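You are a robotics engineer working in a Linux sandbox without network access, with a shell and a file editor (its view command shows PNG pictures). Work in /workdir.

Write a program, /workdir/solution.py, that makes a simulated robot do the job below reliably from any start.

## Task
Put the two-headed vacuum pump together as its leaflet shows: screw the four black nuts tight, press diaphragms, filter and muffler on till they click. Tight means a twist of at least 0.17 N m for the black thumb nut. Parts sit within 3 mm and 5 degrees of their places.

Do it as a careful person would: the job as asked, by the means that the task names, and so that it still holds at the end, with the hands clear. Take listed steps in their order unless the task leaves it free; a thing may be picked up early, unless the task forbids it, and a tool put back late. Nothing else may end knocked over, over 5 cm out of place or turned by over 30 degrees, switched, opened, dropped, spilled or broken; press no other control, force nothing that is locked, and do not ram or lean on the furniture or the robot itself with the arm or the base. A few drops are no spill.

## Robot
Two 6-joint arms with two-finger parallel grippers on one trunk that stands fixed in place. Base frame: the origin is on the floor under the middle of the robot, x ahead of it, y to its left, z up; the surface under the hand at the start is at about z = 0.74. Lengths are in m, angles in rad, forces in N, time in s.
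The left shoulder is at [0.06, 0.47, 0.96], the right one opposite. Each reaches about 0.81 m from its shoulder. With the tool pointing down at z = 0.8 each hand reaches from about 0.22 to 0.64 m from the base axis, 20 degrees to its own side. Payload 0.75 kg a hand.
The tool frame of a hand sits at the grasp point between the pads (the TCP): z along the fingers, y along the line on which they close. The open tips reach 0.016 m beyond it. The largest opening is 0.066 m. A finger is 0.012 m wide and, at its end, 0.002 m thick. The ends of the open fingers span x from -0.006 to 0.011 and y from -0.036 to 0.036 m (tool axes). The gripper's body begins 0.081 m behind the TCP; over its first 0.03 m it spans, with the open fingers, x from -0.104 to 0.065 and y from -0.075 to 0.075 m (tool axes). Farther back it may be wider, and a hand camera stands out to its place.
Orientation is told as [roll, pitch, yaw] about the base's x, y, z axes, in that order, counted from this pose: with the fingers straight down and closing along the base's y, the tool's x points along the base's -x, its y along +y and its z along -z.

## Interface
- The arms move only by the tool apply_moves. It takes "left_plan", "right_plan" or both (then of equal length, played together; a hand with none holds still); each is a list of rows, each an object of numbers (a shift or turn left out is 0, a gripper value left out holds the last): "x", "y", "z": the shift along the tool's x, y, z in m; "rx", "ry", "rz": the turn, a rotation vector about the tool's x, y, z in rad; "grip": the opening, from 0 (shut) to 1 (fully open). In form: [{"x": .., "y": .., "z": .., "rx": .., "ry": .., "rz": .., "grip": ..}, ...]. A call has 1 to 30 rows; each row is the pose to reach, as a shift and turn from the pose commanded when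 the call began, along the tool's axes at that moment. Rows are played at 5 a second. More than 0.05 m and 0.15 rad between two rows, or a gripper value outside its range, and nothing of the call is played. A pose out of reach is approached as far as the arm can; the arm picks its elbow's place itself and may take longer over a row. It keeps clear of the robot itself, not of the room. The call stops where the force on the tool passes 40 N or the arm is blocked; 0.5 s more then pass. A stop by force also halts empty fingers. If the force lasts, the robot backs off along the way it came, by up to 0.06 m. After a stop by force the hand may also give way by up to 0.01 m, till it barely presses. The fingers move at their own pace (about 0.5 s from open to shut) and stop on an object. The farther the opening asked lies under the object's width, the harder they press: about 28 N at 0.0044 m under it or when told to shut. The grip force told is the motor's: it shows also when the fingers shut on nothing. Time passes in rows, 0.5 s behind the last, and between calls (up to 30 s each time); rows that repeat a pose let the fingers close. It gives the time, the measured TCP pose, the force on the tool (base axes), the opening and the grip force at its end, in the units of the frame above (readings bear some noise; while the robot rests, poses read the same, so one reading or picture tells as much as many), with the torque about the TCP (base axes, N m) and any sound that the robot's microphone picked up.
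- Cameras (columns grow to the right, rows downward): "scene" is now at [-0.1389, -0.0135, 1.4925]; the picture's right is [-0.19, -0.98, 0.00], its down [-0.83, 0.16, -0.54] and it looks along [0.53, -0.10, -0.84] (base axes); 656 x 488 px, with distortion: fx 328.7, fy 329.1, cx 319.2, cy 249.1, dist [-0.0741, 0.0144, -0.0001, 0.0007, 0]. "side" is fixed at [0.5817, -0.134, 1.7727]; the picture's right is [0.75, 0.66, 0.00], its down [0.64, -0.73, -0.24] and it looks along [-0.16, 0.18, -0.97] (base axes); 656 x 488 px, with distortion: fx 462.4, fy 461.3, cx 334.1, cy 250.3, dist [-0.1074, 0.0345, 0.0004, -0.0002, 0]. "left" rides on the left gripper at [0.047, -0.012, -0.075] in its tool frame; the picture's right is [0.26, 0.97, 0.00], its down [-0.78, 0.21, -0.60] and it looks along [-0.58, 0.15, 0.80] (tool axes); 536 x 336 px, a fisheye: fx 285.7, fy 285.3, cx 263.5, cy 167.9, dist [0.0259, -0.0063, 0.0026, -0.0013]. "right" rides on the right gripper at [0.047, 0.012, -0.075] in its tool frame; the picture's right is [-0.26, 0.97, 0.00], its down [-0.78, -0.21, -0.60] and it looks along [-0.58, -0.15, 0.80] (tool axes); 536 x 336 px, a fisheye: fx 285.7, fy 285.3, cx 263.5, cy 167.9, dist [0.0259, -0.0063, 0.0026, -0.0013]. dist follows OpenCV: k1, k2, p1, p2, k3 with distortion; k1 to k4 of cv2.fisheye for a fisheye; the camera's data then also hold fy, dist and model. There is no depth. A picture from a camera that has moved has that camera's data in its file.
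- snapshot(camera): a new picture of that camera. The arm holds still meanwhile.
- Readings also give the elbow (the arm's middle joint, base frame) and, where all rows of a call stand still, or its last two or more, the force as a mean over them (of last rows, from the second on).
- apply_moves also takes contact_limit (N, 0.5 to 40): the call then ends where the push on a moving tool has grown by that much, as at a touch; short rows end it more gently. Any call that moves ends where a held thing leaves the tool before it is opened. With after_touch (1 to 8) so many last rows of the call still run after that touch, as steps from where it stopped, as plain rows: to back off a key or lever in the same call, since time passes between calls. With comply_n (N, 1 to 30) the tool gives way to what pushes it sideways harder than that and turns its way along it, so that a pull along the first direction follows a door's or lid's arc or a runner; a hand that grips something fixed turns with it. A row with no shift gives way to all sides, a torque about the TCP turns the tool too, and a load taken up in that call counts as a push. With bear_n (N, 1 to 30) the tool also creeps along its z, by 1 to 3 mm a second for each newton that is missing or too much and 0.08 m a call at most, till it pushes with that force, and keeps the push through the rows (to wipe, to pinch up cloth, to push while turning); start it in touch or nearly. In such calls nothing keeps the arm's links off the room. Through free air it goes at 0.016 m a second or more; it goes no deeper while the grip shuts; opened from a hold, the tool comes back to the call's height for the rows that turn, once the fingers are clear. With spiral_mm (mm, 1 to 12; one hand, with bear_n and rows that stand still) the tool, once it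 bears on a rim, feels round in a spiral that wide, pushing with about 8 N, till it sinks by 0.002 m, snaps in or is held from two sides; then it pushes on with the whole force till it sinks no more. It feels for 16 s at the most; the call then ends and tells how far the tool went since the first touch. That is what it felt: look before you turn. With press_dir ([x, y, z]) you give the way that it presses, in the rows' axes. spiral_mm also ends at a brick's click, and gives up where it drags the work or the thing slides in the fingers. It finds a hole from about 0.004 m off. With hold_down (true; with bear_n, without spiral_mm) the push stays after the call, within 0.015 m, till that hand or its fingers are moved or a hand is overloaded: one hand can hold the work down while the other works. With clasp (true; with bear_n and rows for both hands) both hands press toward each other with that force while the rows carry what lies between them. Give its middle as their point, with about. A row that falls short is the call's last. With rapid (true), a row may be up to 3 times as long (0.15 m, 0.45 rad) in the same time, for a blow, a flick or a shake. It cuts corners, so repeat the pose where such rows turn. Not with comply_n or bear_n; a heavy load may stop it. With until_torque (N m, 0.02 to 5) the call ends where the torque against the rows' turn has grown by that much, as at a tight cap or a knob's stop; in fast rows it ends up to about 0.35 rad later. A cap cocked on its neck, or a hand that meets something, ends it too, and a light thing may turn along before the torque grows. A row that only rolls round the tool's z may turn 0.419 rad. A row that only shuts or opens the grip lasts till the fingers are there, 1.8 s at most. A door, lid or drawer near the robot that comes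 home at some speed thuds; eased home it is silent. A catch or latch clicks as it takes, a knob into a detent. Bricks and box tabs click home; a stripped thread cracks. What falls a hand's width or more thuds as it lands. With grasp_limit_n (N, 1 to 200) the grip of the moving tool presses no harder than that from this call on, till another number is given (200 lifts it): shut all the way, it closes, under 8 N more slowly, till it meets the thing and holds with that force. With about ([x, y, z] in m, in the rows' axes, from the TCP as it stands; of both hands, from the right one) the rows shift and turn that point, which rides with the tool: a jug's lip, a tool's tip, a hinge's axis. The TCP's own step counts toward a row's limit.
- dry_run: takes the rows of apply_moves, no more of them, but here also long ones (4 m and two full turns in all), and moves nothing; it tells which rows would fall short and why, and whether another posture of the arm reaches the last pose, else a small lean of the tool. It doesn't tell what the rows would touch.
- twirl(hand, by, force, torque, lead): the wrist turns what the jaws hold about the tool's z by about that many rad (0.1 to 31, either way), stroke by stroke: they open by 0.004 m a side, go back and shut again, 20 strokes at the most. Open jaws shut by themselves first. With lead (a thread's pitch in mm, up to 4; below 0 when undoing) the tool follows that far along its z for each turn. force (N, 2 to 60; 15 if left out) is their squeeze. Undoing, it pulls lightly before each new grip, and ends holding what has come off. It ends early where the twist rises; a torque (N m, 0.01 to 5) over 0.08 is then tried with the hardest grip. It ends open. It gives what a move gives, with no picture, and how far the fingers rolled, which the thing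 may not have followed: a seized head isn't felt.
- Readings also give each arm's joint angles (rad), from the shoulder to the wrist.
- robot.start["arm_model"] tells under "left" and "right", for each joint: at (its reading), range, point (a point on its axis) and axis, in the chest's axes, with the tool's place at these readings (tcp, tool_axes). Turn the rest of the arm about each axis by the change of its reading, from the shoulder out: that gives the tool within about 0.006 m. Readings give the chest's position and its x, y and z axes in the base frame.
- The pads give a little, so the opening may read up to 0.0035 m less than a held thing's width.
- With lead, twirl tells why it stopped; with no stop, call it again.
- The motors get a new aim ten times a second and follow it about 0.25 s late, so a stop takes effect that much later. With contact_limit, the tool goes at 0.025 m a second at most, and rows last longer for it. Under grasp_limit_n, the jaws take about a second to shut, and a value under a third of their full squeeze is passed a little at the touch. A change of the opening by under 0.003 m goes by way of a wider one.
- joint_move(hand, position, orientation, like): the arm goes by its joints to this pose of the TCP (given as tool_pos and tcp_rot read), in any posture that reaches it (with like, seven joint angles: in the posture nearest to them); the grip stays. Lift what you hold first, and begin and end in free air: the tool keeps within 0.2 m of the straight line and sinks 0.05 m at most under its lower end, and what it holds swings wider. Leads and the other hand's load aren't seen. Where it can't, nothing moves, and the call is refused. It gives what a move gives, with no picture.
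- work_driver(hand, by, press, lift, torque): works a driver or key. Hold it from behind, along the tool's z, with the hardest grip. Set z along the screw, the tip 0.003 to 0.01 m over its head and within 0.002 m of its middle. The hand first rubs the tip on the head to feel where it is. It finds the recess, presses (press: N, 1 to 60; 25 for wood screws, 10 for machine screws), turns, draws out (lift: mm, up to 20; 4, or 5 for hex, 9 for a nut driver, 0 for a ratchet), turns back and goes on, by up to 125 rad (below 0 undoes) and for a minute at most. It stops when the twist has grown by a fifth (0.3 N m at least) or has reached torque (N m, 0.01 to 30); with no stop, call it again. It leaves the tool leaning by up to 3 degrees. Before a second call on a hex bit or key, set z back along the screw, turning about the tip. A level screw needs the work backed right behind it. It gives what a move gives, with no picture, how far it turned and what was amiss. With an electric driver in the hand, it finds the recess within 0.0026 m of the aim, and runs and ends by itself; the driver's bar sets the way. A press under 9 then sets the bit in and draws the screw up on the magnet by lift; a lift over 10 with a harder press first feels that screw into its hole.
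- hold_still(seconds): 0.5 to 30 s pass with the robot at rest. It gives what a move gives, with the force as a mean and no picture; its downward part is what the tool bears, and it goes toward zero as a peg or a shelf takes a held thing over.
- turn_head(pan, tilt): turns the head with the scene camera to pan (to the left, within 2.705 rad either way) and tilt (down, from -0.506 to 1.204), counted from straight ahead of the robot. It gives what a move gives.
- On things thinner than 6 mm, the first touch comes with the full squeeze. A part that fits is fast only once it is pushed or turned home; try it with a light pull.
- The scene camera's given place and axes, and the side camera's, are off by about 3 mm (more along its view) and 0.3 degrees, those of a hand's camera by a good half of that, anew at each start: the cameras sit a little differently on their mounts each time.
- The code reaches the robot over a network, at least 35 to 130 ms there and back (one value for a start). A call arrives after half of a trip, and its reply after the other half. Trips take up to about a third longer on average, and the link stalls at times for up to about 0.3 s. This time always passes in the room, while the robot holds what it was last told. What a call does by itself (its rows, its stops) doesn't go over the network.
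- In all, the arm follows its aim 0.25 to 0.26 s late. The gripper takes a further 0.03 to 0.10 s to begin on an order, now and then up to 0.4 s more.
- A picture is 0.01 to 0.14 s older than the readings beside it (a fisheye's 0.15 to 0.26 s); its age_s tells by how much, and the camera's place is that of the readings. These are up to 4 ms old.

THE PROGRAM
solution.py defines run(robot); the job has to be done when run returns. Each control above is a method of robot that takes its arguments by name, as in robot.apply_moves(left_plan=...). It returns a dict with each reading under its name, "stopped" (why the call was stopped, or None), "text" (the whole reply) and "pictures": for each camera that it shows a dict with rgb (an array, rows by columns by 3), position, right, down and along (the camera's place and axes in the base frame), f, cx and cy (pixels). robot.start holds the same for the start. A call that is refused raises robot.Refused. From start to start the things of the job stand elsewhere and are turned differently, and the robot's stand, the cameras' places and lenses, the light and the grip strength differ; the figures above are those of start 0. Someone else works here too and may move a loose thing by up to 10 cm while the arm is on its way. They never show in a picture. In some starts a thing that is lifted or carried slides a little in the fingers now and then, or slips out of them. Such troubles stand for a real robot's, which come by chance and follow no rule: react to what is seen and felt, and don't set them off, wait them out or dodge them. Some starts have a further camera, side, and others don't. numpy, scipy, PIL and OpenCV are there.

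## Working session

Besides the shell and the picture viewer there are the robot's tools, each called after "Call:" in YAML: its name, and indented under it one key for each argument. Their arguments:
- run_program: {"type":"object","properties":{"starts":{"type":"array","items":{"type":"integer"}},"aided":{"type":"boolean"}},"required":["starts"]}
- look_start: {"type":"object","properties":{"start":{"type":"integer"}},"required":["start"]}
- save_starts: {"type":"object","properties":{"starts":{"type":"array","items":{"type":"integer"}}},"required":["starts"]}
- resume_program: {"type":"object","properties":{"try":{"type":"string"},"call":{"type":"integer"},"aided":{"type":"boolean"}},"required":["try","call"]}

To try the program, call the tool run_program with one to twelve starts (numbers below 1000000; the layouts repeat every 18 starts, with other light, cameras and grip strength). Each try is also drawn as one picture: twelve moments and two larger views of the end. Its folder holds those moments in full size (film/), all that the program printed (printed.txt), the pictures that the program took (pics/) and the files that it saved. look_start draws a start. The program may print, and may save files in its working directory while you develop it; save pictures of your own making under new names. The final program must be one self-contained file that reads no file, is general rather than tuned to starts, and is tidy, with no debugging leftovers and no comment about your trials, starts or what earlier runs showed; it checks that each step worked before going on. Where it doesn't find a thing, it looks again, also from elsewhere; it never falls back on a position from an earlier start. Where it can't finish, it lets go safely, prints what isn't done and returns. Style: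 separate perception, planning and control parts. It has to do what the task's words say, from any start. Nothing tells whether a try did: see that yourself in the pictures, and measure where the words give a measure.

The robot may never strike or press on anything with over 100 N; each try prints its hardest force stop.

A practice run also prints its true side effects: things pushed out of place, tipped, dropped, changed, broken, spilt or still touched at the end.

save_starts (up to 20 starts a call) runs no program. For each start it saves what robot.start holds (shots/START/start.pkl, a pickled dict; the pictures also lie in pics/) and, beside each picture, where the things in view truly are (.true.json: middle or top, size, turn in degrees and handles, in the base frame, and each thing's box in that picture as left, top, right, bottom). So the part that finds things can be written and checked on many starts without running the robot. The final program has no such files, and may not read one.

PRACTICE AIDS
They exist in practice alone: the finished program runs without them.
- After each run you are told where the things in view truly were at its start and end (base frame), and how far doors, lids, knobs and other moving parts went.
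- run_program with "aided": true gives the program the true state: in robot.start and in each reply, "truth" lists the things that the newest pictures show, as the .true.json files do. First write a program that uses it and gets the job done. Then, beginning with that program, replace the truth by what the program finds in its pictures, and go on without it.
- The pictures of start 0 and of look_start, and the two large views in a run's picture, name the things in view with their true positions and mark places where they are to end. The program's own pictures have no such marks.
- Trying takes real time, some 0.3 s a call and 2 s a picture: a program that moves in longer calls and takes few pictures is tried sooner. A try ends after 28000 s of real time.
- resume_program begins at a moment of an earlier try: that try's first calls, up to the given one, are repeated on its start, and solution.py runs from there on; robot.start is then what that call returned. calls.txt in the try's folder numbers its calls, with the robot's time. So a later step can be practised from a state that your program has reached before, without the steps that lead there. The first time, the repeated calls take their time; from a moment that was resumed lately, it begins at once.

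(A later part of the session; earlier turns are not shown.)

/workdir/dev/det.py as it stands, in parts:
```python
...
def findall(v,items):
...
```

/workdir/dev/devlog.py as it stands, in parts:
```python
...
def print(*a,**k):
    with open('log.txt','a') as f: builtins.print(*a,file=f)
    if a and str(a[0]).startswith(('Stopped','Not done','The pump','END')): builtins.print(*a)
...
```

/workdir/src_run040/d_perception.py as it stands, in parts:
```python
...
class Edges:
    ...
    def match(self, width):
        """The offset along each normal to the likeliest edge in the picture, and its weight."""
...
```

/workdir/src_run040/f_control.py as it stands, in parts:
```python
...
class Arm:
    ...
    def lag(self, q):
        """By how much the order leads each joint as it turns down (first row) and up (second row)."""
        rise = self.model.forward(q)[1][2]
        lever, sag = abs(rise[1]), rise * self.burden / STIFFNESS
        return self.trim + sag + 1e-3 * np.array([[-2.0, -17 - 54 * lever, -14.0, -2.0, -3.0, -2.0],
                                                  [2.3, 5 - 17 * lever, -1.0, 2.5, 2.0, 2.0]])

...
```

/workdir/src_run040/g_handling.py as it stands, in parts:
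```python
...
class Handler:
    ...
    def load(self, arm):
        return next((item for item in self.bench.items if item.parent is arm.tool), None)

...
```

```bash
cd /workdir; sed -n 1,521p src/d_perception.py
```

```text
# ======================================================================
# Perception
# ======================================================================

# How far a fit may move a part: one sigma of its three shifts and three turns.
GUESSED = np.array([8 * MM, 8 * MM, 0, 0, 0, 0.15])
LYING = np.array([2.5 * MM, 2.5 * MM, 0, 0, 0, 0.04])
STANDING = np.array([0.5 * MM, 0.5 * MM, 0, 0, 0, 0.003])
HELD = np.array([0.25 * MM, 0.25 * MM, 1.5 * MM, 0.007, 0.007, 0.015])
JOSTLED = np.array([0.5 * MM, 0.5 * MM, 1.5 * MM, 0.03, 0.03, 0.015])
THREADED = np.array([0.05 * MM, 0.05 * MM, 0.7 * MM, 0, 0, 0])
PLACED = np.array([0.5 * MM, 0.5 * MM, 2.0 * MM, 0.01, 0.01, 0.005])
FITTED = np.array([0.15 * MM, 0.15 * MM, 0, 0, 0, 0.002])

# How many pixels to either side an edge is sought, round by round.
WIDE, NARROW = (10, 6, 3, 2), (5, 3, 2)

# One finger, in the tool's axes from its pad: two convex pieces, and edges (from, to, outward, number of points).
FINGER_BLADE = np.array([[9, 0, 16.5], [-1, 0, 16.3], [9, 1.5, 16.3], [-20.5, 5, -43], [22, 5, -34.5],
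                         [21, 24.5, -41.5], [-21, 22, -45], [-23, 9, -76], [-22, 22, -75]]) * MM
FINGER_KNUCKLE = np.array([[16.5, 5, -32.5], [18.5, 24, -34], [21, 5.5, -40], [25.5, 28.5, -42], [23.5, 6, -46.5],
                           [28, 26, -50.5], [17, 7, -69], [21, 24, -74], [-20, 7, -75], [-20, 22, -75]]) * MM
FINGER_EDGES = (((-2.4, 0.3, 11.7), (-15.6, 3.7, -27.3), (-1, 0, 0), 20),
                ((9.4, 2.3, 13.7), (15.4, 12.1, -13.5), (1, 0, 0), 16),
                ((1.0, 0.0, 16.2), (8.0, 0.2, 16.7), (0, 0, 1), 4))


def finger_mask(lens, mount, opening, size, margin):
    """The pixels of a hand's picture that its fingers cover."""
    mask = np.zeros(size, np.uint8)
    share = np.linspace(0, 1, 5)[:, None, None]
    for corners in (FINGER_BLADE, FINGER_KNUCKLE):
        i, j = np.triu_indices(len(corners), 1)
        points = (corners[i] * share + corners[j] * (1 - share)).reshape(-1, 3) + [0, opening / 2, 0]
        for side in (1, -1):
            pixels = lens.project(mount.inv(points * [1, side, 1]))
            cv2.fillConvexPoly(mask, cv2.convexHull(np.round(pixels).astype(np.int32)), 1)
    return cv2.dilate(mask, cv2.getStructuringElement(cv2.MORPH_ELLIPSE, (2 * margin + 1,) * 2)) > 0


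def sample(image, pixels):
    """The image's values at these pixels, interpolated."""
    shape = pixels.shape[:-1]
    flat = pixels.reshape(-1, 2).astype(np.float32)
    count = len(flat)
    flat = np.vstack([flat, np.zeros((-count % 1024, 2), np.float32)]).reshape(-1, 1024, 2)
    values = cv2.remap(image, flat, None, cv2.INTER_LINEAR, borderMode=cv2.BORDER_REPLICATE)
    return values.reshape(-1, *image.shape[2:])[:count].reshape(shape + image.shape[2:])


def find_mount(pictures, mount, opening):
    """Where a hand's camera truly sits on the tool, from the outline of the dark, open fingers in its pictures."""
    lens = Lens(pictures[0])
    points, along, outward = np.hstack([
        (np.linspace(a, b, n) * MM + [0, opening / 2, 0], [np.subtract(b, a)] * n, [out] * n) * np.array([1, side, 1])
        for a, b, out, n in FINGER_EDGES for side in (1, -1)])
    images = [cv2.GaussianBlur(picture["rgb"].max(2).astype(np.float32), (0, 0), 0.8) for picture in pictures]
    for width, step, gap in ((7 * MM, 1 * MM, 3.0), (1 * MM, 0.2 * MM, 1.2)):
        pixels, ahead, outside = [lens.project(mount.inv(points + 1e-4 * unit(d))) for d in (0 * along, along, outward)]
        normal = unit(ahead - pixels)[:, ::-1] * [1, -1]
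        normal *= gap * np.sign(np.sum((outside - pixels) * normal, 1, keepdims=True))
        shifts = grid(*[(width, step)] * 3)
        pixels = lens.project(mount.inv(points - shifts[:, None]))
        score = sum(np.clip(sample(image, pixels + normal) - sample(image, pixels - normal), 0, 70).sum(1)
                    for image in images)
        mount = mount.shifted(shifts[score.argmax()])
    return mount


TONES = ("mat", "dark", "red", "blue", "sky", "brass", "light")
CHROMA = np.array([[0.274, 0.397], [0.335, 0.347], [0.56, 0.23], [0.19, 0.32], [0.18, 0.37], [0.45, 0.39]])
MAT, DARK, LIGHT = map(TONES.index, ("mat", "dark", "light"))
KIN = np.array([TONES.index({"light": "dark", "sky": "blue"}.get(name, name)) for name in TONES])


def tones_of(rgb):
    """Sorts balanced colours into the tones, by their shares of red and green and by their brightness."""
    total = rgb.sum(-1) + 1e-3
    tone = np.linalg.norm(rgb[..., None, :2] / total[..., None, None] - CHROMA, axis=-1).argmin(-1)
    tone[(tone == MAT) & (total < 220)] = DARK
    tone[(tone == DARK) & (total > 570)] = LIGHT
    return tone


class Body:
    """A frame with a pose in its parent (or in the room). spread is the covariance that the last fit left."""

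    def __init__(self, pose, parent=None):
        self.pose, self.parent, self.spread = pose, parent, np.zeros((6, 6))

    @property
    def place(self):
        return self.pose if self.parent is None else self.parent.place @ self.pose

    @property
    def lineage(self):
        return [self] + (self.parent.lineage if self.parent else [])

    def pixel_motion(self, motion, points):
        """How pixels move with this body's three shifts and three turns, given how they move with its points."""
        axes = self.parent.place.R if self.parent else np.eye(3)
        return np.concatenate([motion @ axes, np.cross((points - self.place.p)[:, None], motion) @ axes], -1)


class Camera(Body):
    """A camera. Its gain makes the green mat in the given picture come out in the mat's own colour."""

    def __init__(self, picture, pose, parent=None):
        super().__init__(pose, parent)
        rgb = picture["rgb"].reshape(-1, 3).astype(float)
        green = (rgb[:, 1] > 1.2 * rgb[:, 0]) & (rgb[:, 1] > 0.98 * rgb[:, 2]) & (rgb[:, 1] > 50)
        self.gain = PAINT["mat"] / np.median(rgb[green], 0) if green.mean() > 0.01 else np.ones(3)


class Item(Body):
    """A part. play is one sigma of each shift and turn (in the room's axes) by which a fit may move it.

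    edges and support tell how many of its edge points were last in view, and the share confirmed.
    """

    def __init__(self, kind, pose, play=LYING):
        super().__init__(pose)
        self.kind, self.shape, self.play = kind, kind.shape, play
        self.edges, self.support = 0, 0.0

    def attach(self, parent, play):
        self.pose, self.parent, self.play = (parent.place.inv @ self.place if parent else self.place), parent, play

    def slack(self):
        """A square root of the covariance that its play amounts to; a round part doesn't turn about its axis."""
        root = np.kron(np.eye(2), self.parent.place.R.T if self.parent else np.eye(3)) * self.play
        if not self.kind.period:
            root[3:] -= np.outer(self.pose.R[:, 2], self.pose.R[:, 2]) @ root[3:]
        return root


class View:
    """A picture, its camera, and the pixels that are blind."""

    def __init__(self, picture, camera, blind=None):
        self.rgb = picture["rgb"].astype(np.float32)
        self.smooth = cv2.GaussianBlur(self.rgb, (0, 0), 0.6)
        self.tones = tones_of(self.smooth * camera.gain)
        self.lens, self.camera = Lens(picture), camera
        self.clear = np.zeros(self.rgb.shape[:2], bool)
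        self.clear[2:-2, 2:-2] = True
        if blind is not None:
            self.clear &= ~blind

    @property
    def eye(self):
        return self.camera.place.p

    def project(self, points):
        return self.lens.project(self.camera.place.inv(points))

    def rays(self, pixels):
        return self.lens.rays(pixels) @ self.camera.place.R.T

    def index(self, pixels):
        x, y = np.round(pixels[..., 0]).astype(int), np.round(pixels[..., 1]).astype(int)
        return np.clip(y, 0, self.clear.shape[0] - 1), np.clip(x, 0, self.clear.shape[1] - 1)

    def shows(self, pixels):
        return self.clear[self.index(pixels)]

    def on_plane(self, pixels, height):
        rays, eye = self.rays(pixels), self.eye
        return eye + rays * ((height - eye[2]) / np.minimum(rays[..., 2], -0.05))[..., None]


def cast_scene(eye, items, rays, chord=0.0):
    """For rays from eye: the depth of the first hit, the item hit and the colour to expect."""
    depth, owner = np.full(len(rays), np.inf), np.full(len(rays), -1)
    colour = np.tile(PAINT["mat"], (len(rays), 1))
    for index, item in enumerate(items):
        pose = item.place
        towards = pose(item.shape.middle) - eye
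        near = np.flatnonzero(towards @ towards - (rays @ towards) ** 2 < item.shape.radius ** 2)
        if len(near):
            d, which, face = item.shape.cast(pose.inv(eye), rays[near] @ pose.R, chord)
            first = d < depth[near]
            hit = near[first]
            depth[hit], owner[hit] = d[first], index
            colour[hit] = item.shape.colours[which[first], face[first]]
    return depth, owner, colour


class Edges:
    """The points on the items' edges that the view should show, and the change of colour across each.

    Edges between two black faces are left out: they hardly show.
    """

    def __init__(self, view, items, pitch=4.0):
        eye = view.eye
        points, tangents, owner = [np.zeros((0, 3))], [np.zeros((0, 3))], [np.zeros(0, int)]
        for index, item in enumerate(items):
            pose = item.place
            spacing = pitch * np.linalg.norm(pose(item.shape.middle) - eye) / view.lens.focal[0]
            p, t = item.shape.outline(pose.inv(eye), spacing)
            points.append(pose(p))
            tangents.append(t @ pose.R.T)
            owner.append(np.full(len(p), index))
        points, tangents, owner = np.vstack(points), np.vstack(tangents), np.concatenate(owner)
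        pixels = view.project(points)
        ahead = unit(points - eye) @ view.camera.place.R[:, 2] > 0.3
        keep = np.flatnonzero(view.shows(pixels) & ahead)
        reach = np.linalg.norm(points[keep] - eye, axis=1)
        keep = keep[cast_scene(eye, items, unit(points[keep] - eye), 0.05 * MM)[0] > reach - 0.6 * MM]
        self.view, self.points, self.owner, self.pixels = view, points[keep], owner[keep], pixels[keep]
        self.along = unit(view.project(self.points + tangents[keep] * 1e-4) - self.pixels)
        self.normal = self.along[:, ::-1] * [1, -1]
        self.change = np.zeros((len(keep), 3))
        if len(keep):
            beside = np.vstack([self.pixels + 1.2 * self.normal, self.pixels - 1.2 * self.normal])
            colour = cast_scene(eye, items, view.rays(beside))[2]
            self.change = colour[:len(keep)] - colour[len(keep):]
            black = (colour.max(1) > PAINT["hole"].max()) & (colour.max(1) <= PAINT["black"].max())
            self.keep(~black.reshape(2, -1).all(0))

    def keep(self, chosen):
        for name in ("points", "owner", "pixels", "along", "normal", "change"):
            setattr(self, name, getattr(self, name)[chosen])

    def strength(self, gradient):
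        """How well colour gradients (point, candidate, rgb) across the edges agree with the expected change."""
        size = np.linalg.norm(self.change, axis=1)[:, None]
        signed = np.einsum("nkc,nc->nk", gradient, unit(self.change))
        plain = np.linalg.norm(gradient, axis=-1)
        return np.where(size > 110, np.maximum(signed, 0), np.maximum(signed, 0.7 * plain))

    def match(self, width):
        """The offset along each normal to the likeliest edge in the picture, and its weight."""
        if not len(self.owner):
            return np.zeros(0), np.zeros(0)
        steps = np.arange(-width - 1.0, width + 1.01, 0.5)
        line = self.pixels[:, None] + steps[None, :, None] * self.normal[:, None]
        profile = sum(sample(self.view.smooth, line + s * self.along[:, None]) for s in (-1.0, 0.0, 1.0)) / 3
        strength = self.strength(profile[:, 2:] - profile[:, :-2])
        left, mid, right, offsets = strength[:, :-2], strength[:, 1:-1], strength[:, 2:], steps[2:-2]
        peak = (mid >= left) & (mid > right) & (mid > 3.0) & self.view.shows(line[:, 2:-2])
        score = peak * np.sqrt(np.minimum(mid, 60)) * np.exp(-(offsets / width) ** 2)
        rows, best = np.arange(len(score)), score.argmax(1)
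        left, mid, right = left[rows, best], mid[rows, best], right[rows, best]
        offset = offsets[best] + 0.25 * (left - right) / np.minimum(left - 2 * mid + right, -1e-6)
        found = score[rows, best] > 0
        return np.where(found, offset, 0.0), found * np.minimum(mid / 20, 1.0)

    def motion(self, items, bodies):
        """How each pixel moves as each body moves: (point, 2, body, 6)."""
        view = self.view
        slope = np.stack([view.project(self.points + d) - self.pixels for d in np.eye(3) * 1e-5], -1) / 1e-5
        result = np.zeros((len(self.owner), 2, len(bodies), 6))
        for index, body in enumerate(bodies):
            sign = (np.array([body in item.lineage for item in items], int) - (body in view.camera.lineage))[self.owner]
            own = sign != 0
            result[own, :, index] = body.pixel_motion(slope[own], self.points[own]) * sign[own, None, None]
        return result


def fit(view, items, slacks, searches=(6, 3, 2)):
    """Adjusts bodies till the items' edges agree with the picture.

    slacks gives, for each body that may move, a square root of the covariance of its pose.
    searches: how many pixels to either side an edge is sought, round by round.
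    """
    bodies, roots = list(slacks), np.array(list(slacks.values()))
    starts, state = [body.pose for body in bodies], np.zeros(6 * len(bodies))
    for search in searches:
        edges = Edges(view, items)
        offset, weight = edges.match(search)
        slope = np.einsum("nu,nubk->nbk", edges.normal, edges.motion(items, bodies))
        slope = np.einsum("nbk,bkj->nbj", slope, roots).reshape(len(offset), len(state))
        step = np.zeros(len(state))
        for width in np.geomspace(search * 0.7, max(0.5, search * 0.2), 5):
            w = weight / (1 + ((offset - slope @ step) / width) ** 2) ** 2
            spread = np.linalg.inv(slope.T @ (slope * w[:, None]) + np.eye(len(state)))
            step = spread @ (slope.T @ (w * offset) - state)
        state += step
        for index, (body, root) in enumerate(zip(bodies, roots)):
            own = slice(6 * index, 6 * index + 6)
            body.pose, body.spread = starts[index].moved(root @ state[own]), root @ spread[own, own] @ root.T
    confirmed = (weight > 0.2) & (np.abs(offset - slope @ step) < 1.0)
    for index, item in enumerate(items):
        item.edges = int((edges.owner == index).sum())
        item.support = confirmed[edges.owner == index].mean() if item.edges else 0.0


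def refit(view, items, item, steps):
    """Fits one part anew from each of these steps (in the room's axes); keeps a fit that is clearly better."""
    close = [other for other in items if np.linalg.norm(other.place.p - item.place.p) < 0.15]
    start, axes = item.pose, np.kron(np.eye(2), item.parent.place.R if item.parent else np.eye(3))
    fits = [(max(0.5, item.support + 0.1), start, item.support)]
    for step in steps:
        item.pose = start.moved(step @ axes)
        fit(view, close, {item: 2 * item.slack()}, (5, 3, 2))
        fits.append((item.support * (item.edges > 10) - 5 * np.linalg.norm(step[:3]), item.pose, item.support))
    _, item.pose, item.support = max(fits, key=lambda each: each[0])


def scan(view, items, body, steps):
    """Tries these steps on a body and keeps the one with which the edges agree best."""
    edges = Edges(view, items, 6.0)
    moving = np.flatnonzero(np.abs(edges.motion(items, [body])).sum((1, 2, 3)) > 0)
    if len(moving) < 6:
        return
    edges.keep(moving[::max(1, len(moving) // 250)])
    pixels = edges.pixels[:, None] + np.einsum("nuk,sk->nsu", edges.motion(items, [body])[:, :, 0], steps)
    soft, across = cv2.GaussianBlur(view.rgb, (0, 0), 1.3), 1.5 * edges.normal[:, None]
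    strength = edges.strength(sample(soft, pixels + across) - sample(soft, pixels - across))
    score = np.where(view.shows(pixels), np.sqrt(np.minimum(strength, 70)), 2.0).sum(0)
    body.pose = body.pose.moved(steps[score.argmax()])


def grid(*ranges):
    """All combinations of values; each range is (half its width, its step)."""
    axes = [np.arange(-round(width / step), round(width / step) + 1) * step for width, step in ranges]
    return np.stack(np.meshgrid(*axes, indexing="ij"), -1).reshape(-1, len(ranges))


def sweep_aim(view, items, body, angle):
    """Finds the aim of the camera that this body carries, when it may be off by this angle."""
    turns = grid((angle, 0.009), (angle, 0.009), (angle * 0.6, 0.035)) @ view.camera.place.R.T
    scan(view, items, body, np.hstack([np.cross(view.eye - body.pose.p, turns), turns]))


class Likeness:
    """How far a picture bears out an item's colours.

    seen: the share of it, and of the pixels round it, that should show. inside: how well it has its colours there.
    around: the share of the pixels round it that don't have its tone. ground: the share of them that show the mat.
    """

    def __init__(self, view, item, items):
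        self.seen = self.inside = self.around = self.ground = 0.0
        shape, eye, size = item.shape, view.eye, np.array(view.clear.shape[::-1])
        if unit(item.place(shape.middle) - eye) @ view.camera.place.R[:, 2] < 0.5:
            return
        corners = view.project(item.place(shape.middle + grid(*[(1, 1)] * 3) * (shape.high - shape.low) / 2))
        low, high = np.maximum(corners.min(0), -80), np.minimum(corners.max(0), size + 80)
        if np.any(high <= low):
            return
        step = int(np.sqrt(np.prod(high - low) / 2500)) + 1
        lattice = np.stack(np.meshgrid(*[np.arange(int(a) - 4 * step, b + 4 * step, step) for a, b in zip(low, high)]))
        pixels = lattice.reshape(2, -1).T
        rays = view.rays(pixels)
        depth, _, colour = cast_scene(eye, [item], rays)
        free = view.shows(pixels) & (cast_scene(eye, [i for i in items if i is not item], rays)[0] >= depth)
        own = np.isfinite(depth)
        near, far = [cv2.dilate(own.reshape(lattice.shape[1:]).astype(np.uint8), np.ones((n, n))).ravel() > 0
                     for n in (3, 7)]
        if np.sum(own & free) * step ** 2 >= 25:
            blurred = cv2.GaussianBlur(colour.reshape(*lattice.shape[1:], 3), (0, 0), 1.2 / step).reshape(-1, 3)
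            found, ring = KIN[view.tones[view.index(pixels)]], far & ~near
            right = (found == KIN[tones_of(colour)]) | ((found == KIN[tones_of(blurred)]) & (found != MAT))
            self.seen = np.mean(free[own | ring])
            self.inside = np.mean(np.where(right, 1.0, 0.4 * (found != MAT))[own & free])
            beside = np.append(found[ring & free], MAT)
            self.around, self.ground = np.mean(beside != KIN[TONES.index(item.kind.tone)]), np.mean(beside == MAT)

    @property
    def merit(self):
        return self.inside * self.around


def patches(view, chosen, height):
    """The patches of the chosen pixels, laid out at a height: (middle, length, heading) of each."""
    mask = cv2.morphologyEx(chosen.astype(np.uint8), cv2.MORPH_OPEN, np.ones((2, 2)))
    contours, tree = cv2.findContours(mask, cv2.RETR_CCOMP, cv2.CHAIN_APPROX_NONE)
    found = []
    for number, contour in enumerate(contours):
        if len(contour) > 7 and tree[0, number, 3] < 0:
            middle, sides, angle = cv2.minAreaRect(view.on_plane(contour[:, 0] - 0.5, height)[:, :2].astype(np.float32))
            found.append((np.array(middle), max(sides), np.radians(angle + 90 * (sides[1] > sides[0]))))
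    return found


def unexplained(view, items):
    """The pixels that show neither the mat nor a known item."""
    strange, covered = (view.tones != MAT) & view.clear, np.zeros(view.clear.shape, np.uint8)
    rows, columns = np.nonzero(strange)
    if len(rows):
        covered[rows, columns] = cast_scene(view.eye, items, view.rays(np.column_stack([columns, rows])))[1] >= 0
    return strange & ~cv2.dilate(covered, np.ones((5, 5))).astype(bool)


def guesses(view, kind, strange):
    """Poses at which a part of this kind may be lying."""
    def toned(*names):
        return patches(view, strange & np.isin(view.tones, list(map(TONES.index, names))), TABLE + kind.mark)

    if kind is DRIVE:
        reds, blues = [[middle for middle, length, _ in toned(*names) if 0.02 < length < 0.1]
                       for names in (("red", "brass"), ("blue", "sky"))]
        return [level([*(red + blue) / 2, TABLE], np.arctan2(red[0] - blue[0], blue[1] - red[1])) @ Pose([0.05, 0, 0])
                for red in reds for blue in blues if abs(np.linalg.norm(red - blue) - 2 * BLOCK_Y * MM) < 0.02]
    deep, wide, height = kind.shape.high - kind.shape.low
    size, across = max(deep, wide), np.pi / 2 * (wide > deep)
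    found = toned(kind.tone) + patches(view, strange, TABLE + min(kind.mark, height / 2))
    return [level([*middle, TABLE], heading + across + extra) for middle, length, heading in found
            for extra in ((0, np.pi) if kind.period > np.pi else (0,))
            if 0.45 * size < length < 1.25 * size + 2.5 * height]


def detect(view, kind, poses, items):
    """The part of this kind that the picture shows best near one of these poses, or None."""
    best, best_merit = None, 0.0
    for pose in poses:
        item = Item(kind, pose, GUESSED)
        close = [other for other in items if np.linalg.norm(other.place.p - pose.p) < 0.3]
        if Likeness(view, item, close).merit < 0.45:
            continue
        fit(view, close + [item], {item: item.slack()}, (5, 3, 2, 2))
        like = Likeness(view, item, close)
        merit = like.merit + 0.2 * item.support + 0.3 * like.ground
        plain = like.seen > 0.7 and like.inside > 0.57 and like.around > 0.8 and like.ground > 0.45
        if plain and item.support > 0.6 and merit > best_merit:
            best, best_merit = item, merit
    return best


class Bench:
    """What is known of the parts, kept up from picture to picture. The drive is the landmark for all else."""

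    def __init__(self):
        self.items, self.drive, self.origin = [], None, None
        self.overview, self.open_ground = None, None

    def others(self, item):
        return [other for other in self.items if other is not item]

    def loose(self, kinds=PARTS):
        return [item for item in self.items if item.kind in kinds and item.parent is None]

    def missing(self, doubtful=()):
        counted = [item.kind for item in self.items if item not in doubtful]
        return [kind for kind in (DRIVE,) + PARTS if counted.count(kind) < kind.count]

    def backing(self):
        """The share of the edges of the drive, and of what is fitted to it, that the last picture confirmed."""
        pump = [item for item in self.items if self.drive in item.lineage]
        return (sum(item.support * item.edges for item in pump) + 30) / (sum(item.edges for item in pump) + 40)

    @property
    def astray(self):
        return self.backing() < 0.45 and self.drive.parent is None

    def track(self, view, carrier, root, searches):
        """Fits the parts and the camera's carrier to a picture; root is the slack of that carrier.

        Where the pump is poorly borne out, a wider search is tried as well, and the better fit is kept.
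        """
        before, results = {body: body.pose for body in self.items + [carrier]}, []
        for slack, widths in ((root, searches), (2 * root, WIDE)):
            for body, pose in before.items():
                body.pose = pose
            fit(view, self.items, {carrier: slack, **{item: item.slack() for item in self.items}}, widths)
            results.append((self.backing() - 0.05 * len(results), {body: dict(vars(body)) for body in before}))
            if self.backing() > 0.6:
                break
        for body, state in max(results, key=lambda result: result[0])[1].items():
            vars(body).update(state)
        for item in self.items:
            if item.support < 0.45 or item.edges < 10:
                item.pose = before[item]

    def seek_drive(self, view, reach, angle):
        """Seeks the drive this far round its known place, and keeps a place that the picture bears out clearly."""
        drive, before, backing = self.drive, self.drive.pose, self.backing()
        for share in (1.0, 0.3):
            steps = grid(*[(share * reach, share * reach / 12)] * 2, (share * angle, share * angle / 6))
            scan(view, self.items, drive, np.insert(steps, [2, 2, 2], 0.0, 1))
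        fit(view, self.items, {drive: np.diag(GUESSED)})
        if self.backing() < max(0.6, backing + 0.2):
            drive.pose = before
            fit(view, self.items, {drive: np.zeros((6, 6))}, (2,))

    def review(self, view):
        """Forgets the loose parts that the picture shows to be gone; looks for missing and doubtful ones."""
        for item in self.loose():
            if item.support < 0.7:
                like = Likeness(view, item, self.items)
                if like.seen > 0.75 and (like.inside < 0.5 or max(like.around, item.support) < 0.4):
                    self.items.remove(item)
        doubtful = [item for item in self.loose() if item.edges > 15 and item.support < 0.45]
        strange = None
        for kind in self.missing(doubtful):
            while kind in self.missing(doubtful) and (self.drive or kind is DRIVE):
                known = [item for item in self.items if item not in doubtful]
                strange = unexplained(view, known) if strange is None else strange
                item = detect(view, kind, list(filter(self.within, guesses(view, kind, strange))), known)
                if item is None:
                    break
                self.add(item, doubtful)
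                strange = None

    def add(self, item, doubtful):
        """Takes in a newly found part, in the stead of any in its place, and of doubtful ones that are one too many."""
        item.play = STANDING if item.kind is DRIVE else LYING
        if item.kind is DRIVE:
            self.drive, self.origin = item, item.pose
        for other in sorted(self.loose(), key=lambda other: span(other.place, item.place)):
            overlap = min(a.shape.distance(a.place.inv(b.place.p + MM * UP)) for a, b in ((item, other), (other, item)))
            surplus = other.kind is item.kind and other in doubtful and item.kind not in self.missing()
            if overlap < 5 * MM or surplus:
                self.items.remove(other)
        self.items.append(item)

    def within(self, pose):
        """Whether a place belongs to this kit's part of the bench."""
        return 0.2 < pose.p[0] < 0.9 and abs(pose.p[1] - (self.drive.pose.p[1] if self.drive else 0.0)) < 0.44

    def map_ground(self, view):
        """Keeps, from a picture of the whole bench, where nothing but the mat and the known parts are."""
        other = cv2.morphologyEx(unexplained(view, self.items).astype(np.uint8), cv2.MORPH_OPEN, np.ones((2, 2)))
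        self.overview, self.open_ground = view, view.clear & (other == 0)

    def on_mat(self, points):
        return self.open_ground[self.overview.index(self.overview.project(points))].all(-1)
```

```bash
cd /workdir; sed -n 118,246p runs/040_start112/log.txt | cut -c1-260
```

```text
    press c224 0.0 [-198.5  -33.8    0.4] F [-2. -4.  4.]
 look v0227 t315.3 r B0.81 jump [ 0.2 -0.1 -0.4 -0.1  0.1 -0. ] plat66:0.7
== CHECKPOINT 227 t315.3 cpu40 wall658 blue head: blue pump head from [342. -58.] L cost 5 tilt 28 hold 0 to [541.  45. 816.]
 look v0232 t325.6 l B0.81 jump [-1.2 -0.3  2.3 -0.2  0.1 -0.1] plat57:0.4
    PLACE head 230 0.94 0.69 0.98 1.00
 look v0234 t327.6 l B0.81 jump [-0.4 -0.1  0.4  0.1  0.   0.1] plat68:0.6
    PLACE head 307 0.91 0.79 0.97 1.00
 look v0237 t330.0 l B0.81 jump [-0.3  0.   0.1 -0.1 -0.  -0. ] plat89:0.4
    PLACE head 331 0.89 0.81 0.97 1.00
 look v0241 t334.8 l B0.78 jump [-0.  -0.   0.1  0.   0.   0. ] head145:0.1 | grip [ 7.3  0.  19.9] at [-197.9  -33.6   17.3    0.1   -0.     0.4] TRUE [-198.  -49.    0.] yaw 0 tilt 0 h25
 look v0244 t340.2 l B0.84 jump [ 0.4 -0.2  0.4 -0.1 -0.1  0.1] head140:0.1 | grip [ 7.3  0.  19.9] at [  0.8  70.5 119.6  -0.2   0.1   0. ] TRUE [  1.  54. 101.] yaw -1 tilt 0 h26
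 look v0246 t342.2 l B0.86 jump [-0.1 -0.1  0.1 -0.   0.   0. ] head142:0.1 | grip [ 7.3  0.  19.9] at [  3.3  65.3 116.9  -0.7  -1.4  -0.5] TRUE [ 3. 51. 93.] yaw -1 tilt 9 h34
    settle c249 False [  3.1  68.5 116.4] F [ 3. -6. 13.]
    press c251 3 [  4.7  68.2 113.1] F [ 2. -4. 11.]
    feel_round c252 0.0015 [  0.9  71.  113.2] F [ 1. -2. 11.]
    feel_round c253 0.003 [ -1.   68.2 113.2] F [-12.  11.   6.]
    press c254 0 [ -0.4  67.7 113.4] F [ 3. -4.  3.]
 look v0256 t365.2 l B0.84 jump [ 0.  0. -0.  0. -0.  0.] head144:0.1 | grip [ 7.3  0.  19.9] at [ -1.1  69.3 113.4  -0.3  -0.3   0.1] TRUE [ -2.  53. 100.] yaw -3 tilt 1 h26
 look v0258 t367.1 l B0.85 jump [-0.  -0.2  0.1 -0.  -0.   0. ] head142:0.1 | grip [ 7.3  0.  19.9] at [  1.2  67.9 113.3  -0.6  -0.7   0.2] TRUE [  1.  52. 100.] yaw -3 tilt 1 h26
    settle c261 False [  1.4  67.8 113.2] F [-0. -1. 11.]
    press c263 3 [  2.6  67.2 113.1] F [ 4. -6. 12.]
    feel_round c264 0.0015 [  0.8  70.5 113.1] F [-14.  13.   9.]
    feel_round c265 0.003 [  0.3  70.7 113.1] F [ 8. -8. 14.]
    press c266 0 [  1.   70.4 113. ] F [ 13. -16.  12.]
 look v0268 t389.7 l B0.82 jump [-0.1  0.   0.   0.   0.   0. ] head143:0.1 | grip [ 7.3  0.  19.9] at [  1.5  70.1 113.1  -0.1  -0.5  -0.1] TRUE [  1.  54. 100.] yaw -4 tilt 0 h25
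 look v0270 t391.5 l B0.83 jump [-0.1 -0.1  0.   0.  -0.   0. ] head138:0.1 | grip [ 7.3  0.  19.9] at [  2.7  69.4 113.   -0.3  -0.9   0.1] TRUE [  2.  54. 100.] yaw -4 tilt 0 h25
    settle c273 False [  2.5  69.6 113.1] F [-14.  15.  11.]
    press c275 3 [  4.1  68.2 112.9] F [ 2. -1. 14.]
    feel_round c276 0.0015 [  1.2  71.3 113. ] F [-10.  11.  12.]
    feel_round c277 0.003 [  0.4  71.  113.1] F [-1.  0. 12.]
    press c278 0 [  0.5  70.8 113.1] F [ 4. -5. 12.]
 look v0280 t414.3 l B0.84 jump [ 0.  -0.1  0.  -0.   0.   0. ] head146:0.1 | grip [ 7.3  0.  19.9] at [  0.9  70.6 113.1   0.   -0.3   0.6] TRUE [  1.  55. 100.] yaw -3 tilt 0 h25
 look v0282 t416.2 l B0.86 jump [-0.1  0.   0.   0.  -0.   0. ] head142:0.1 | grip [ 7.3  0.  19.9] at [  2.7  69.3 113.   -0.5  -0.9  -0. ] TRUE [  2.  53. 100.] yaw -4 tilt 0 h25
    settle c285 False [  2.5  69.3 113. ] F [-14.  14.  15.]
    press c287 3 [  3.6  68.  113.1] F [-3.  2. 16.]
    feel_round c288 0.0015 [  1.1  70.7 112.9] F [-14.  12.  11.]
    feel_round c289 0.003 [  1.2  70.3 112.9] F [  9. -12.  18.]
    press c290 0 [  0.9  70.1 113. ] F [ 2. -5. 11.]
blue head: the blue head does not go on; trying again.
  ANCHOR c292 l adriftFalse miss [ 1.8 -2.4 12.1] st0.573
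  ANCHOR c294 l adriftFalse miss [ 0.7 -5.1 14.5] st0.553
 look v0297 t446.2 l B0.82 jump [-0.   0.1  0.9  0.1  0.   0. ] head147:0.1 | grip [ 7.3  0.  19.9] at [-197.3  -34.    12.     0.5    0.1    0.3] TRUE [-200.  -48.    0.] yaw -7 tilt 0 h25
    press c299 0.0 [-194.6  -37.3   11.8] F [-6. 16. 15.]
 look v0302 t452.4 l B0.85 jump [ 0.2  0.3  0.6 -0.1  0.1  0.1] head230:0.1
== CHECKPOINT 302 t452.4 cpu46 wall992 blue head: blue pump head from [345. -60.] L cost 5 tilt 28 hold 0 to [541.  45. 816.]
  ANCHOR c303 l adriftFalse miss [ 4.  -5.1 12.6] st0.547
  ANCHOR c305 l adriftFalse miss [ 3.  -5.8 17.4] st0.554
 look v0308 t457.9 l B0.81 jump [-0.  -0.3  0.3 -0.   0.1 -0. ] head240:0.1
    PLACE head 240 0.10 0.73 0.49 0.75
blue head: the blue pump head is no longer where it was; trying again.
 look v0311 t460.9 l B0.83 jump [ 0.1  0.3  0.3  0.  -0.   0. ] 
 overlook v0314 [(' drive', 541.0, -25.0), (' plate', 541.0, 45.0), (' plate', 540.0, -95.0), ('p head', 540.0, -97.0), ('k pipe', 419.0, -15.0), ('phragm', 541.0, 46.0), ('phragm', 540.0, -96.0), ('filter', 637.0, -254.0), ('uffler', 683.0, 260.0), ('mb nut',
== CHECKPOINT 314 t466.8 cpu62 wall1027 blue head: blue pump head from [341. -85.] R cost 13 tilt 8 hold 0 to [340. -60. 740.]
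 look v0317 t486.0 r B0.84 jump [-0.4 -0.2  0.5  0.2  0.2  0.1] 
    PLACE head 237 0.94 0.78 0.99 1.00
 look v0319 t487.6 r B0.77 jump [-0.4  0.1 -0.6  0.   0.1  0. ] 
    PLACE head 293 0.90 0.80 0.98 1.00
 look v0322 t490.4 r B0.78 jump [-0.   0.   0.  -0.1 -0.1 -0. ] 
    PLACE head 326 0.87 0.80 0.98 1.00
 look v0325 t493.6 r B0.80 jump [-0.2 -0.  -0.1  0.   0.  -0. ] head304:0.9 | grip [ 5.5 -0.3 18.8] at [-201.2  -59.5   14.     0.2    0.3   -7.2] TRUE [-199.  -60.   13.] yaw -7 tilt 0 h26
 look v0329 t496.7 r B0.77 jump [ 0.   0.2  0.4  0.   0.  -0. ] head304:0.9 | grip [ 5.5 -0.3 18.8] at [-201.2  -35.5   15.1    0.1    0.1    0.3] TRUE [-199.  -36.   15.] yaw 0 tilt 0 h25
    press c331 0.0 [-200.8  -35.1    0.6] F [ 0. -0.  9.]
 look v0334 t503.0 r B0.81 jump [ 0.6  0.1 -0.2 -0.   0.2 -0.1] 
== CHECKPOINT 334 t503.0 cpu63 wall1072 blue head: blue pump head from [341. -60.] L cost 5 tilt 28 hold 0 to [541.  45. 816.]
  ANCHOR c337 l adriftFalse miss [ 1.9 -6.5 15.8] st0.552
  ANCHOR c339 l adriftFalse miss [ 2.7 -5.  16.3] st0.553
 look v0341 t515.1 l B0.82 jump [-0.3 -0.1  1.4 -0.1  0.2 -0.1] 
    PLACE head 282 0.93 0.80 0.98 1.00
 look v0343 t516.6 l B0.83 jump [-0.2 -0.2 -0.   0.1 -0.  -0. ]  | NEW blue pump head [346.93 -65.42] | GONE blue pump head [341.56 -59.98]
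    PLACE head 292 0.08 0.74 0.83 1.00
blue head: the blue pump head is no longer where it was; trying again.
 look v0346 t519.7 l B0.83 jump [ 0.2  0.2  0.4 -0.   0.   0.1] 
== CHECKPOINT 346 t519.7 cpu65 wall1092 blue head: blue pump head from [346. -65.] L cost 5 tilt 28 hold 0 to [542.  45. 816.]
  ANCHOR c347 l adriftFalse miss [ 0.8 -5.4 11.8] st0.550
  ANCHOR c349 l adriftFalse miss [ 3.2 -3.9 15.2] st0.560
  ANCHOR c351 l adriftFalse miss [ 2.9 -3.7 10.7] st0.559
 look v0353 t525.6 l B0.81 jump [-0.2 -0.3  0.5 -0.2 -0.1 -0.1] 
    PLACE head 276 0.93 0.77 0.97 1.00
 look v0355 t527.3 l B0.83 jump [-0.4  0.  -0.2  0.2  0.   0. ] head300:0.7
    PLACE head 300 0.68 0.86 0.97 1.00
 look v0362 t534.0 l B0.84 jump [-0.2  0.   0.3 -0.  -0.1 -0. ]  | NEW blue pump head [358.85 -78.4 ] | GONE blue pump head [350.6  -69.59]
    PLACE head 297 0.09 0.67 0.76 1.00
blue head: the blue pump head is no longer where it was; trying again.
 look v0365 t537.2 l B0.81 jump [ 0.3 -0.1  0.5 -0.   0.1 -0. ] 
== CHECKPOINT 365 t537.2 cpu80 wall1126 blue head: blue pump head from [358. -76.] R cost 13 tilt 8 hold 0 to [340. -60. 740.]
 look v0370 t561.4 r B0.83 jump [-0.2  0.2  0.1  0.   0.2 -0. ] 
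    PLACE head 253 0.94 0.82 0.98 1.00
 look v0372 t563.1 r B0.74 jump [ 0.1 -0.   0.   0.  -0.  -0.1] 
    PLACE head 302 0.91 0.80 0.98 1.00
 look v0374 t564.5 r B0.72 jump [-0.1 -0.   0.6 -0.  -0.  -0.1] 
    PLACE head 322 0.87 0.80 0.98 1.00
 look v0379 t569.7 r B0.77 jump [-0.2  0.1 -0.4  0.   0.1  0. ] head309:0.8 | grip [ 4.5 -0.3 18.1] at [-184.   -50.9   14.7   -0.     0.4    3.1] TRUE [-182.  -52.   14.] yaw 4 tilt 0 h25
 look v0383 t572.8 r B0.79 jump [-0.1 -0.   0.   0.1  0.1 -0. ] head309:0.9 | grip [ 4.5 -0.2 18.1] at [-201.7  -34.9   17.2    0.    -0.1    0.3] TRUE [-200.  -36.   16.] yaw 1 tilt 0 h26
    press c385 0.0 [-200.   -33.     0.7] F [-0. -2.  7.]
 look v0388 t578.9 r B0.83 jump [ 0.6 -0.3 -0.7 -0.1  0.1 -0.1] 
== CHECKPOINT 388 t578.9 cpu81 wall1161 blue head: blue pump head from [342. -58.] L cost 5 tilt 28 hold 0 to [541.  45. 816.]
  ANCHOR c391 l adriftFalse miss [ 1.9 -6.5 17.7] st0.551
  ANCHOR c393 l adriftFalse miss [ 0.  -3.7 11.6] st0.552
 look v0395 t590.9 l B0.80 jump [-0.  -0.1  1.  -0.   0.   0.1] 
    PLACE head 267 0.91 0.75 0.97 1.00
 look v0397 t592.6 l B0.85 jump [-0.4 -0.  -0.1  0.1 -0.   0. ] plat39:0.7 head294:0.6
    PLACE head 294 0.63 0.78 0.97 1.00
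 look v0404 t599.5 l B0.83 jump [-0.1 -0.1  0.1 -0.1 -0.1 -0.1] plat34:0.6 | NEW blue pump head [354.76 -77.27] | GONE blue pump head [346.44 -65.75]
    PLACE head 296 0.11 0.65 0.70 1.00
blue head: the blue pump head is no longer where it was; trying again.
 look v0407 t602.6 l B0.83 jump [ 0.2  0.1  0.4 -0.   0.2  0.1] 
== CHECKPOINT 407 t602.6 cpu83 wall1184 blue head: blue pump head from [354. -75.] L cost 6 tilt 28 hold 0 to [542.  45. 816.]
  ANCHOR c408 l adriftFalse miss [ 1.3 -4.2 15.3] st0.567
  ANCHOR c410 l adriftFalse miss [ 0.9 -6.8 15.9] st0.578
  ANCHOR c412 l adriftFalse miss [-0.  -4.8 17.4] st0.580
 look v0414 t608.5 l B0.79 jump [-0.1  0.   0.6  0.   0.1  0. ] plat135:0.7
    PLACE head 288 0.93 0.78 0.98 1.00
 look v0416 t610.0 l B0.82 jump [-0.1 -0.2 -0.1 -0.  -0.   0. ] 
    PLACE head 346 0.90 0.84 0.97 1.00
 look v0421 t614.6 l B0.82 jump [ 0.1  0.   0.  -0.  -0.  -0. ] plat93:0.6
    PLACE head 330 0.88 0.80 0.97 0.99
 look v0424 t617.8 l B0.82 jump [ 0.1  0.1 -0.1 -0.1 -0.   0. ] plat91:0.5 head302:0.9 | grip [ 6.6  0.3 19.7] at [-189.4  -44.5    0.6    1.     0.1    3.1] TRUE [-189.  -45.    0.] yaw 3 tilt 1 h27
  ANCHOR c425 l adriftFalse miss [ 0.9 -1.4 11.1] st0.578
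  ANCHOR c427 l adriftFalse miss [ 2.9 -0.8 12.3] st0.576
 look v0429 t624.9 l B0.88 jump [ 0.5 -0.1  0.3 -0.  -0.1  0.1] head302:0.9 | grip [ 6.6  0.3 19.7] at [ -1.2  71.4 108.8   0.8   0.8   0.2] TRUE [  0.  71. 107.] yaw 0 tilt 1 h27
 look v0431 t626.5 l B0.85 jump [-0.  -0.3 -0.2 -0.  -0.1  0.2] head302:0.8 | grip [ 6.6  0.4 19.7] at [  0.6  70.3 101.    0.3  -0.1   0.2] TRUE [  2.  70. 100.] yaw 0 tilt 0 h25
    settle c434 False [  0.5  70.1 101. ] F [ 20. -20.  -2.]
    press c436 3 [  1.9  69.7 100.5] F [-1.  2. 13.]
    feel_round c437 0.0015 [  1.3  70.  100.2] F [-16.  16.   9.]
    feel_round c438 0.003 [-3.5 71.6 82.9] F [ 0. -0.  0.]
    press c440 1.5 [-1.2 70.6 76. ] F [-11.  12.  10.]
 look v0443 t651.0 l B0.79 jump [ 0.8 -0.4 -0.6  0.1 -0.   0. ] head301:0.8 | grip  at [-0.8 70.4 76.2  0.1  0.1 -0.4] TRUE [ 0. 70. 76.] yaw -1 tilt 0 h25
== CHECKPOINT 443 t651.0 cpu85 wall1255 secure blue head
== CHECKPOINT 443 t651.0 cpu86 wall1255 far left nut: black thumb nut from [468. 117.] L cost 5 tilt 28 hold 0 to [581.  45. 828.]
```

```bash
cd /workdir; cat > dev/t17.py <<'E'
import pickle,glob,numpy as np,collections,re
rows=[]
for f in sorted(glob.glob('runs/0[34][90]_start*/lag.pkl')):
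    fh=open(f,'rb')
    while True:
        try: r=pickle.load(fh)
        except EOFError: break
        if 'end' in r and r['free'] and r['done'] and not r['adrift']:
            d=r['J'][:3]@(r['q']-r['end'])*1e3
            rows.append((f.split('/')[1],r['side'],r['call'],r['caller'],*d))
z=np.array([r[-1] for r in rows]); print(len(z),np.percentile(z,[0.1,1,5,50,95,99,99.9]).round(1))
for t in (3,4,5,6):
    print(t,collections.Counter((r[0],r[1]) for r in rows if r[-1]>t).most_common(12))
print([(r[0],r[2],r[3],round(r[-1],1)) for r in rows if r[-1]>4 and '112' not in r[0]])
# support of held parts
S=collections.defaultdict(list)
for f in sorted(glob.glob('runs/0[34][90]_start*/log.txt')):
    for l in open(f):
        if l.startswith(' look') and '| grip [' in l:
            pre=l.split('|')[0]
            cur=[m for m in re.findall(r'([a-z]{3,4})(\d+):(\d\.\d)',pre)]
            S[last].append((f.split('/')[1],l.split()[1],[(int(e),float(s)) for n,e,s in cur if n==last]))
        m=re.match(r'== CHECKPOINT \d+ \S+ \S+ \S+ [^:]+: (.*) from',l)
        if m: last=m.group(1).split()[-1][:4]
for k,v in S.items():
    low=[(a,b,c) for a,b,c in v if c and max(s for e,s in c)<0.45]
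    print(k,len(v),'none',sum(not c for a,b,c in v),'low',low[:14])
E
python3 dev/t17.py
```

```text
4036 [-11.5  -4.3  -2.8  -0.2   2.    4.9  10.2]
3 [(('040_start112', 'left'), 27), (('039_start101', 'left'), 7), (('039_start105', 'right'), 6), (('040_start121', 'left'), 5), (('040_start112', 'right'), 4), (('040_start115', 'left'), 4), (('039_start100', 'right'), 3), (('039_start101', 'right'), 3), (('040_start117', 'left'), 3), (('040_start120', 'left'), 3), (('040_start123', 'right'), 3), (('039_start106', 'left'), 2)]
4 [(('040_start112', 'left'), 26), (('039_start105', 'right'), 6), (('039_start101', 'left'), 3), (('040_start120', 'left'), 3), (('040_start121', 'left'), 3), (('040_start112', 'right'), 2), (('040_start115', 'left'), 2), (('040_start117', 'left'), 2), (('040_start123', 'right'), 2), (('039_start100', 'left'), 1), (('039_start101', 'right'), 1), (('039_start104', 'left'), 1)]
5 [(('040_start112', 'left'), 24), (('039_start105', 'right'), 3), (('040_start112', 'right'), 2), (('040_start121', 'left'), 2), (('039_start101', 'left'), 1), (('039_start101', 'right'), 1), (('039_start106', 'right'), 1), (('040_start115', 'left'), 1), (('040_start117', 'right'), 1), (('040_start120', 'left'), 1), (('040_start122', 'right'), 1), (('040_start123', 'right'), 1)]
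6 [(('040_start112', 'left'), 24), (('040_start121', 'left'), 2), (('039_start105', 'right'), 1), (('040_start112', 'right'), 1), (('040_start115', 'left'), 1), (('040_start120', 'left'), 1)]
[('039_start100', 142, 'glide', np.float64(4.1)), ('039_start101', 360, 'glide', np.float64(5.7)), ('039_start101', 384, 'glide', np.float64(4.3)), ('039_start101', 798, 'glide', np.float64(5.4)), ('039_start101', 817, 'settle', np.float64(4.3)), ('039_start104', 360, 'settle', np.float64(4.5)), ('039_start105', 516, 'glide', np.float64(5.4)), ('039_start105', 518, 'glide', np.float64(5.3)), ('039_start105', 521, 'glide', np.float64(5.0)), ('039_start105', 522, 'settle', np.float64(6.1)), ('039_start105', 523, 'settle', np.float64(4.6)), ('039_start105', 679, 'glide', np.float64(4.1)), ('039_start106', 271, 'settle', np.float64(4.5)), ('039_start106', 707, 'settle', np.float64(5.2)), ('039_start108', 352, 'settle', np.float64(4.5)), ('039_start110', 114, 'glide', np.float64(4.2)), ('040_start114', 662, 'glide', np.float64(4.3)), ('040_start115', 703, 'glide', np.float64(6.7)), ('040_start115', 709, 'settle', np.float64(4.9)), ('040_start116', 96, 'settle', np.float64(4.8)), ('040_start116', 247, 'glide', np.float64(4.4)), ('040_start117', 381, 'settle', np.float64(4.7)), ('040_start117', 459, 'settle', np.float64(5.4)), ('040_start117', 712, 'settle', np.float64(4.8)), ('040_start120', 733, 'settle', np.float64(7.5)), ('040_start120', 736, 'settle', np.float64(4.0)), ('040_start120', 743, 'glide', np.float64(4.0)), ('040_start121', 543, 'glide', np.float64(4.1)), ('040_start121', 545, 'glide', np.float64(8.8)), ('040_start121', 856, 'glide', np.float64(7.1)), ('040_start122', 706, 'settle', np.float64(5.2)), ('040_start123', 189, 'glide', np.float64(5.4)), ('040_start123', 193, 'glide',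 np.float64(4.0))]
pipe 125 none 0 low []
diap 167 none 0 low []
plat 163 none 0 low [('039_start100', 'v0141', [(318, 0.2)])]
head 242 none 0 low [('040_start112', 'v0241', [(145, 0.1)]), ('040_start112', 'v0244', [(140, 0.1)]), ('040_start112', 'v0246', [(142, 0.1)]), ('040_start112', 'v0256', [(144, 0.1)]), ('040_start112', 'v0258', [(142, 0.1)]), ('040_start112', 'v0268', [(143, 0.1)]), ('040_start112', 'v0270', [(138, 0.1)]), ('040_start112', 'v0280', [(146, 0.1)]), ('040_start112', 'v0282', [(142, 0.1)]), ('040_start112', 'v0297', [(147, 0.1)]), ('040_start123', 'v0190', [(132, 0.1)]), ('040_start123', 'v0194', [(134, 0.0)]), ('040_start123', 'v0199', [(131, 0.0)])]
nut 266 none 1 low []
filt 61 none 0 low []
muff 97 none 0 low [('040_start113', 'v0820', [(51, 0.4)]), ('040_start119', 'v0823', [(56, 0.4)])]
```

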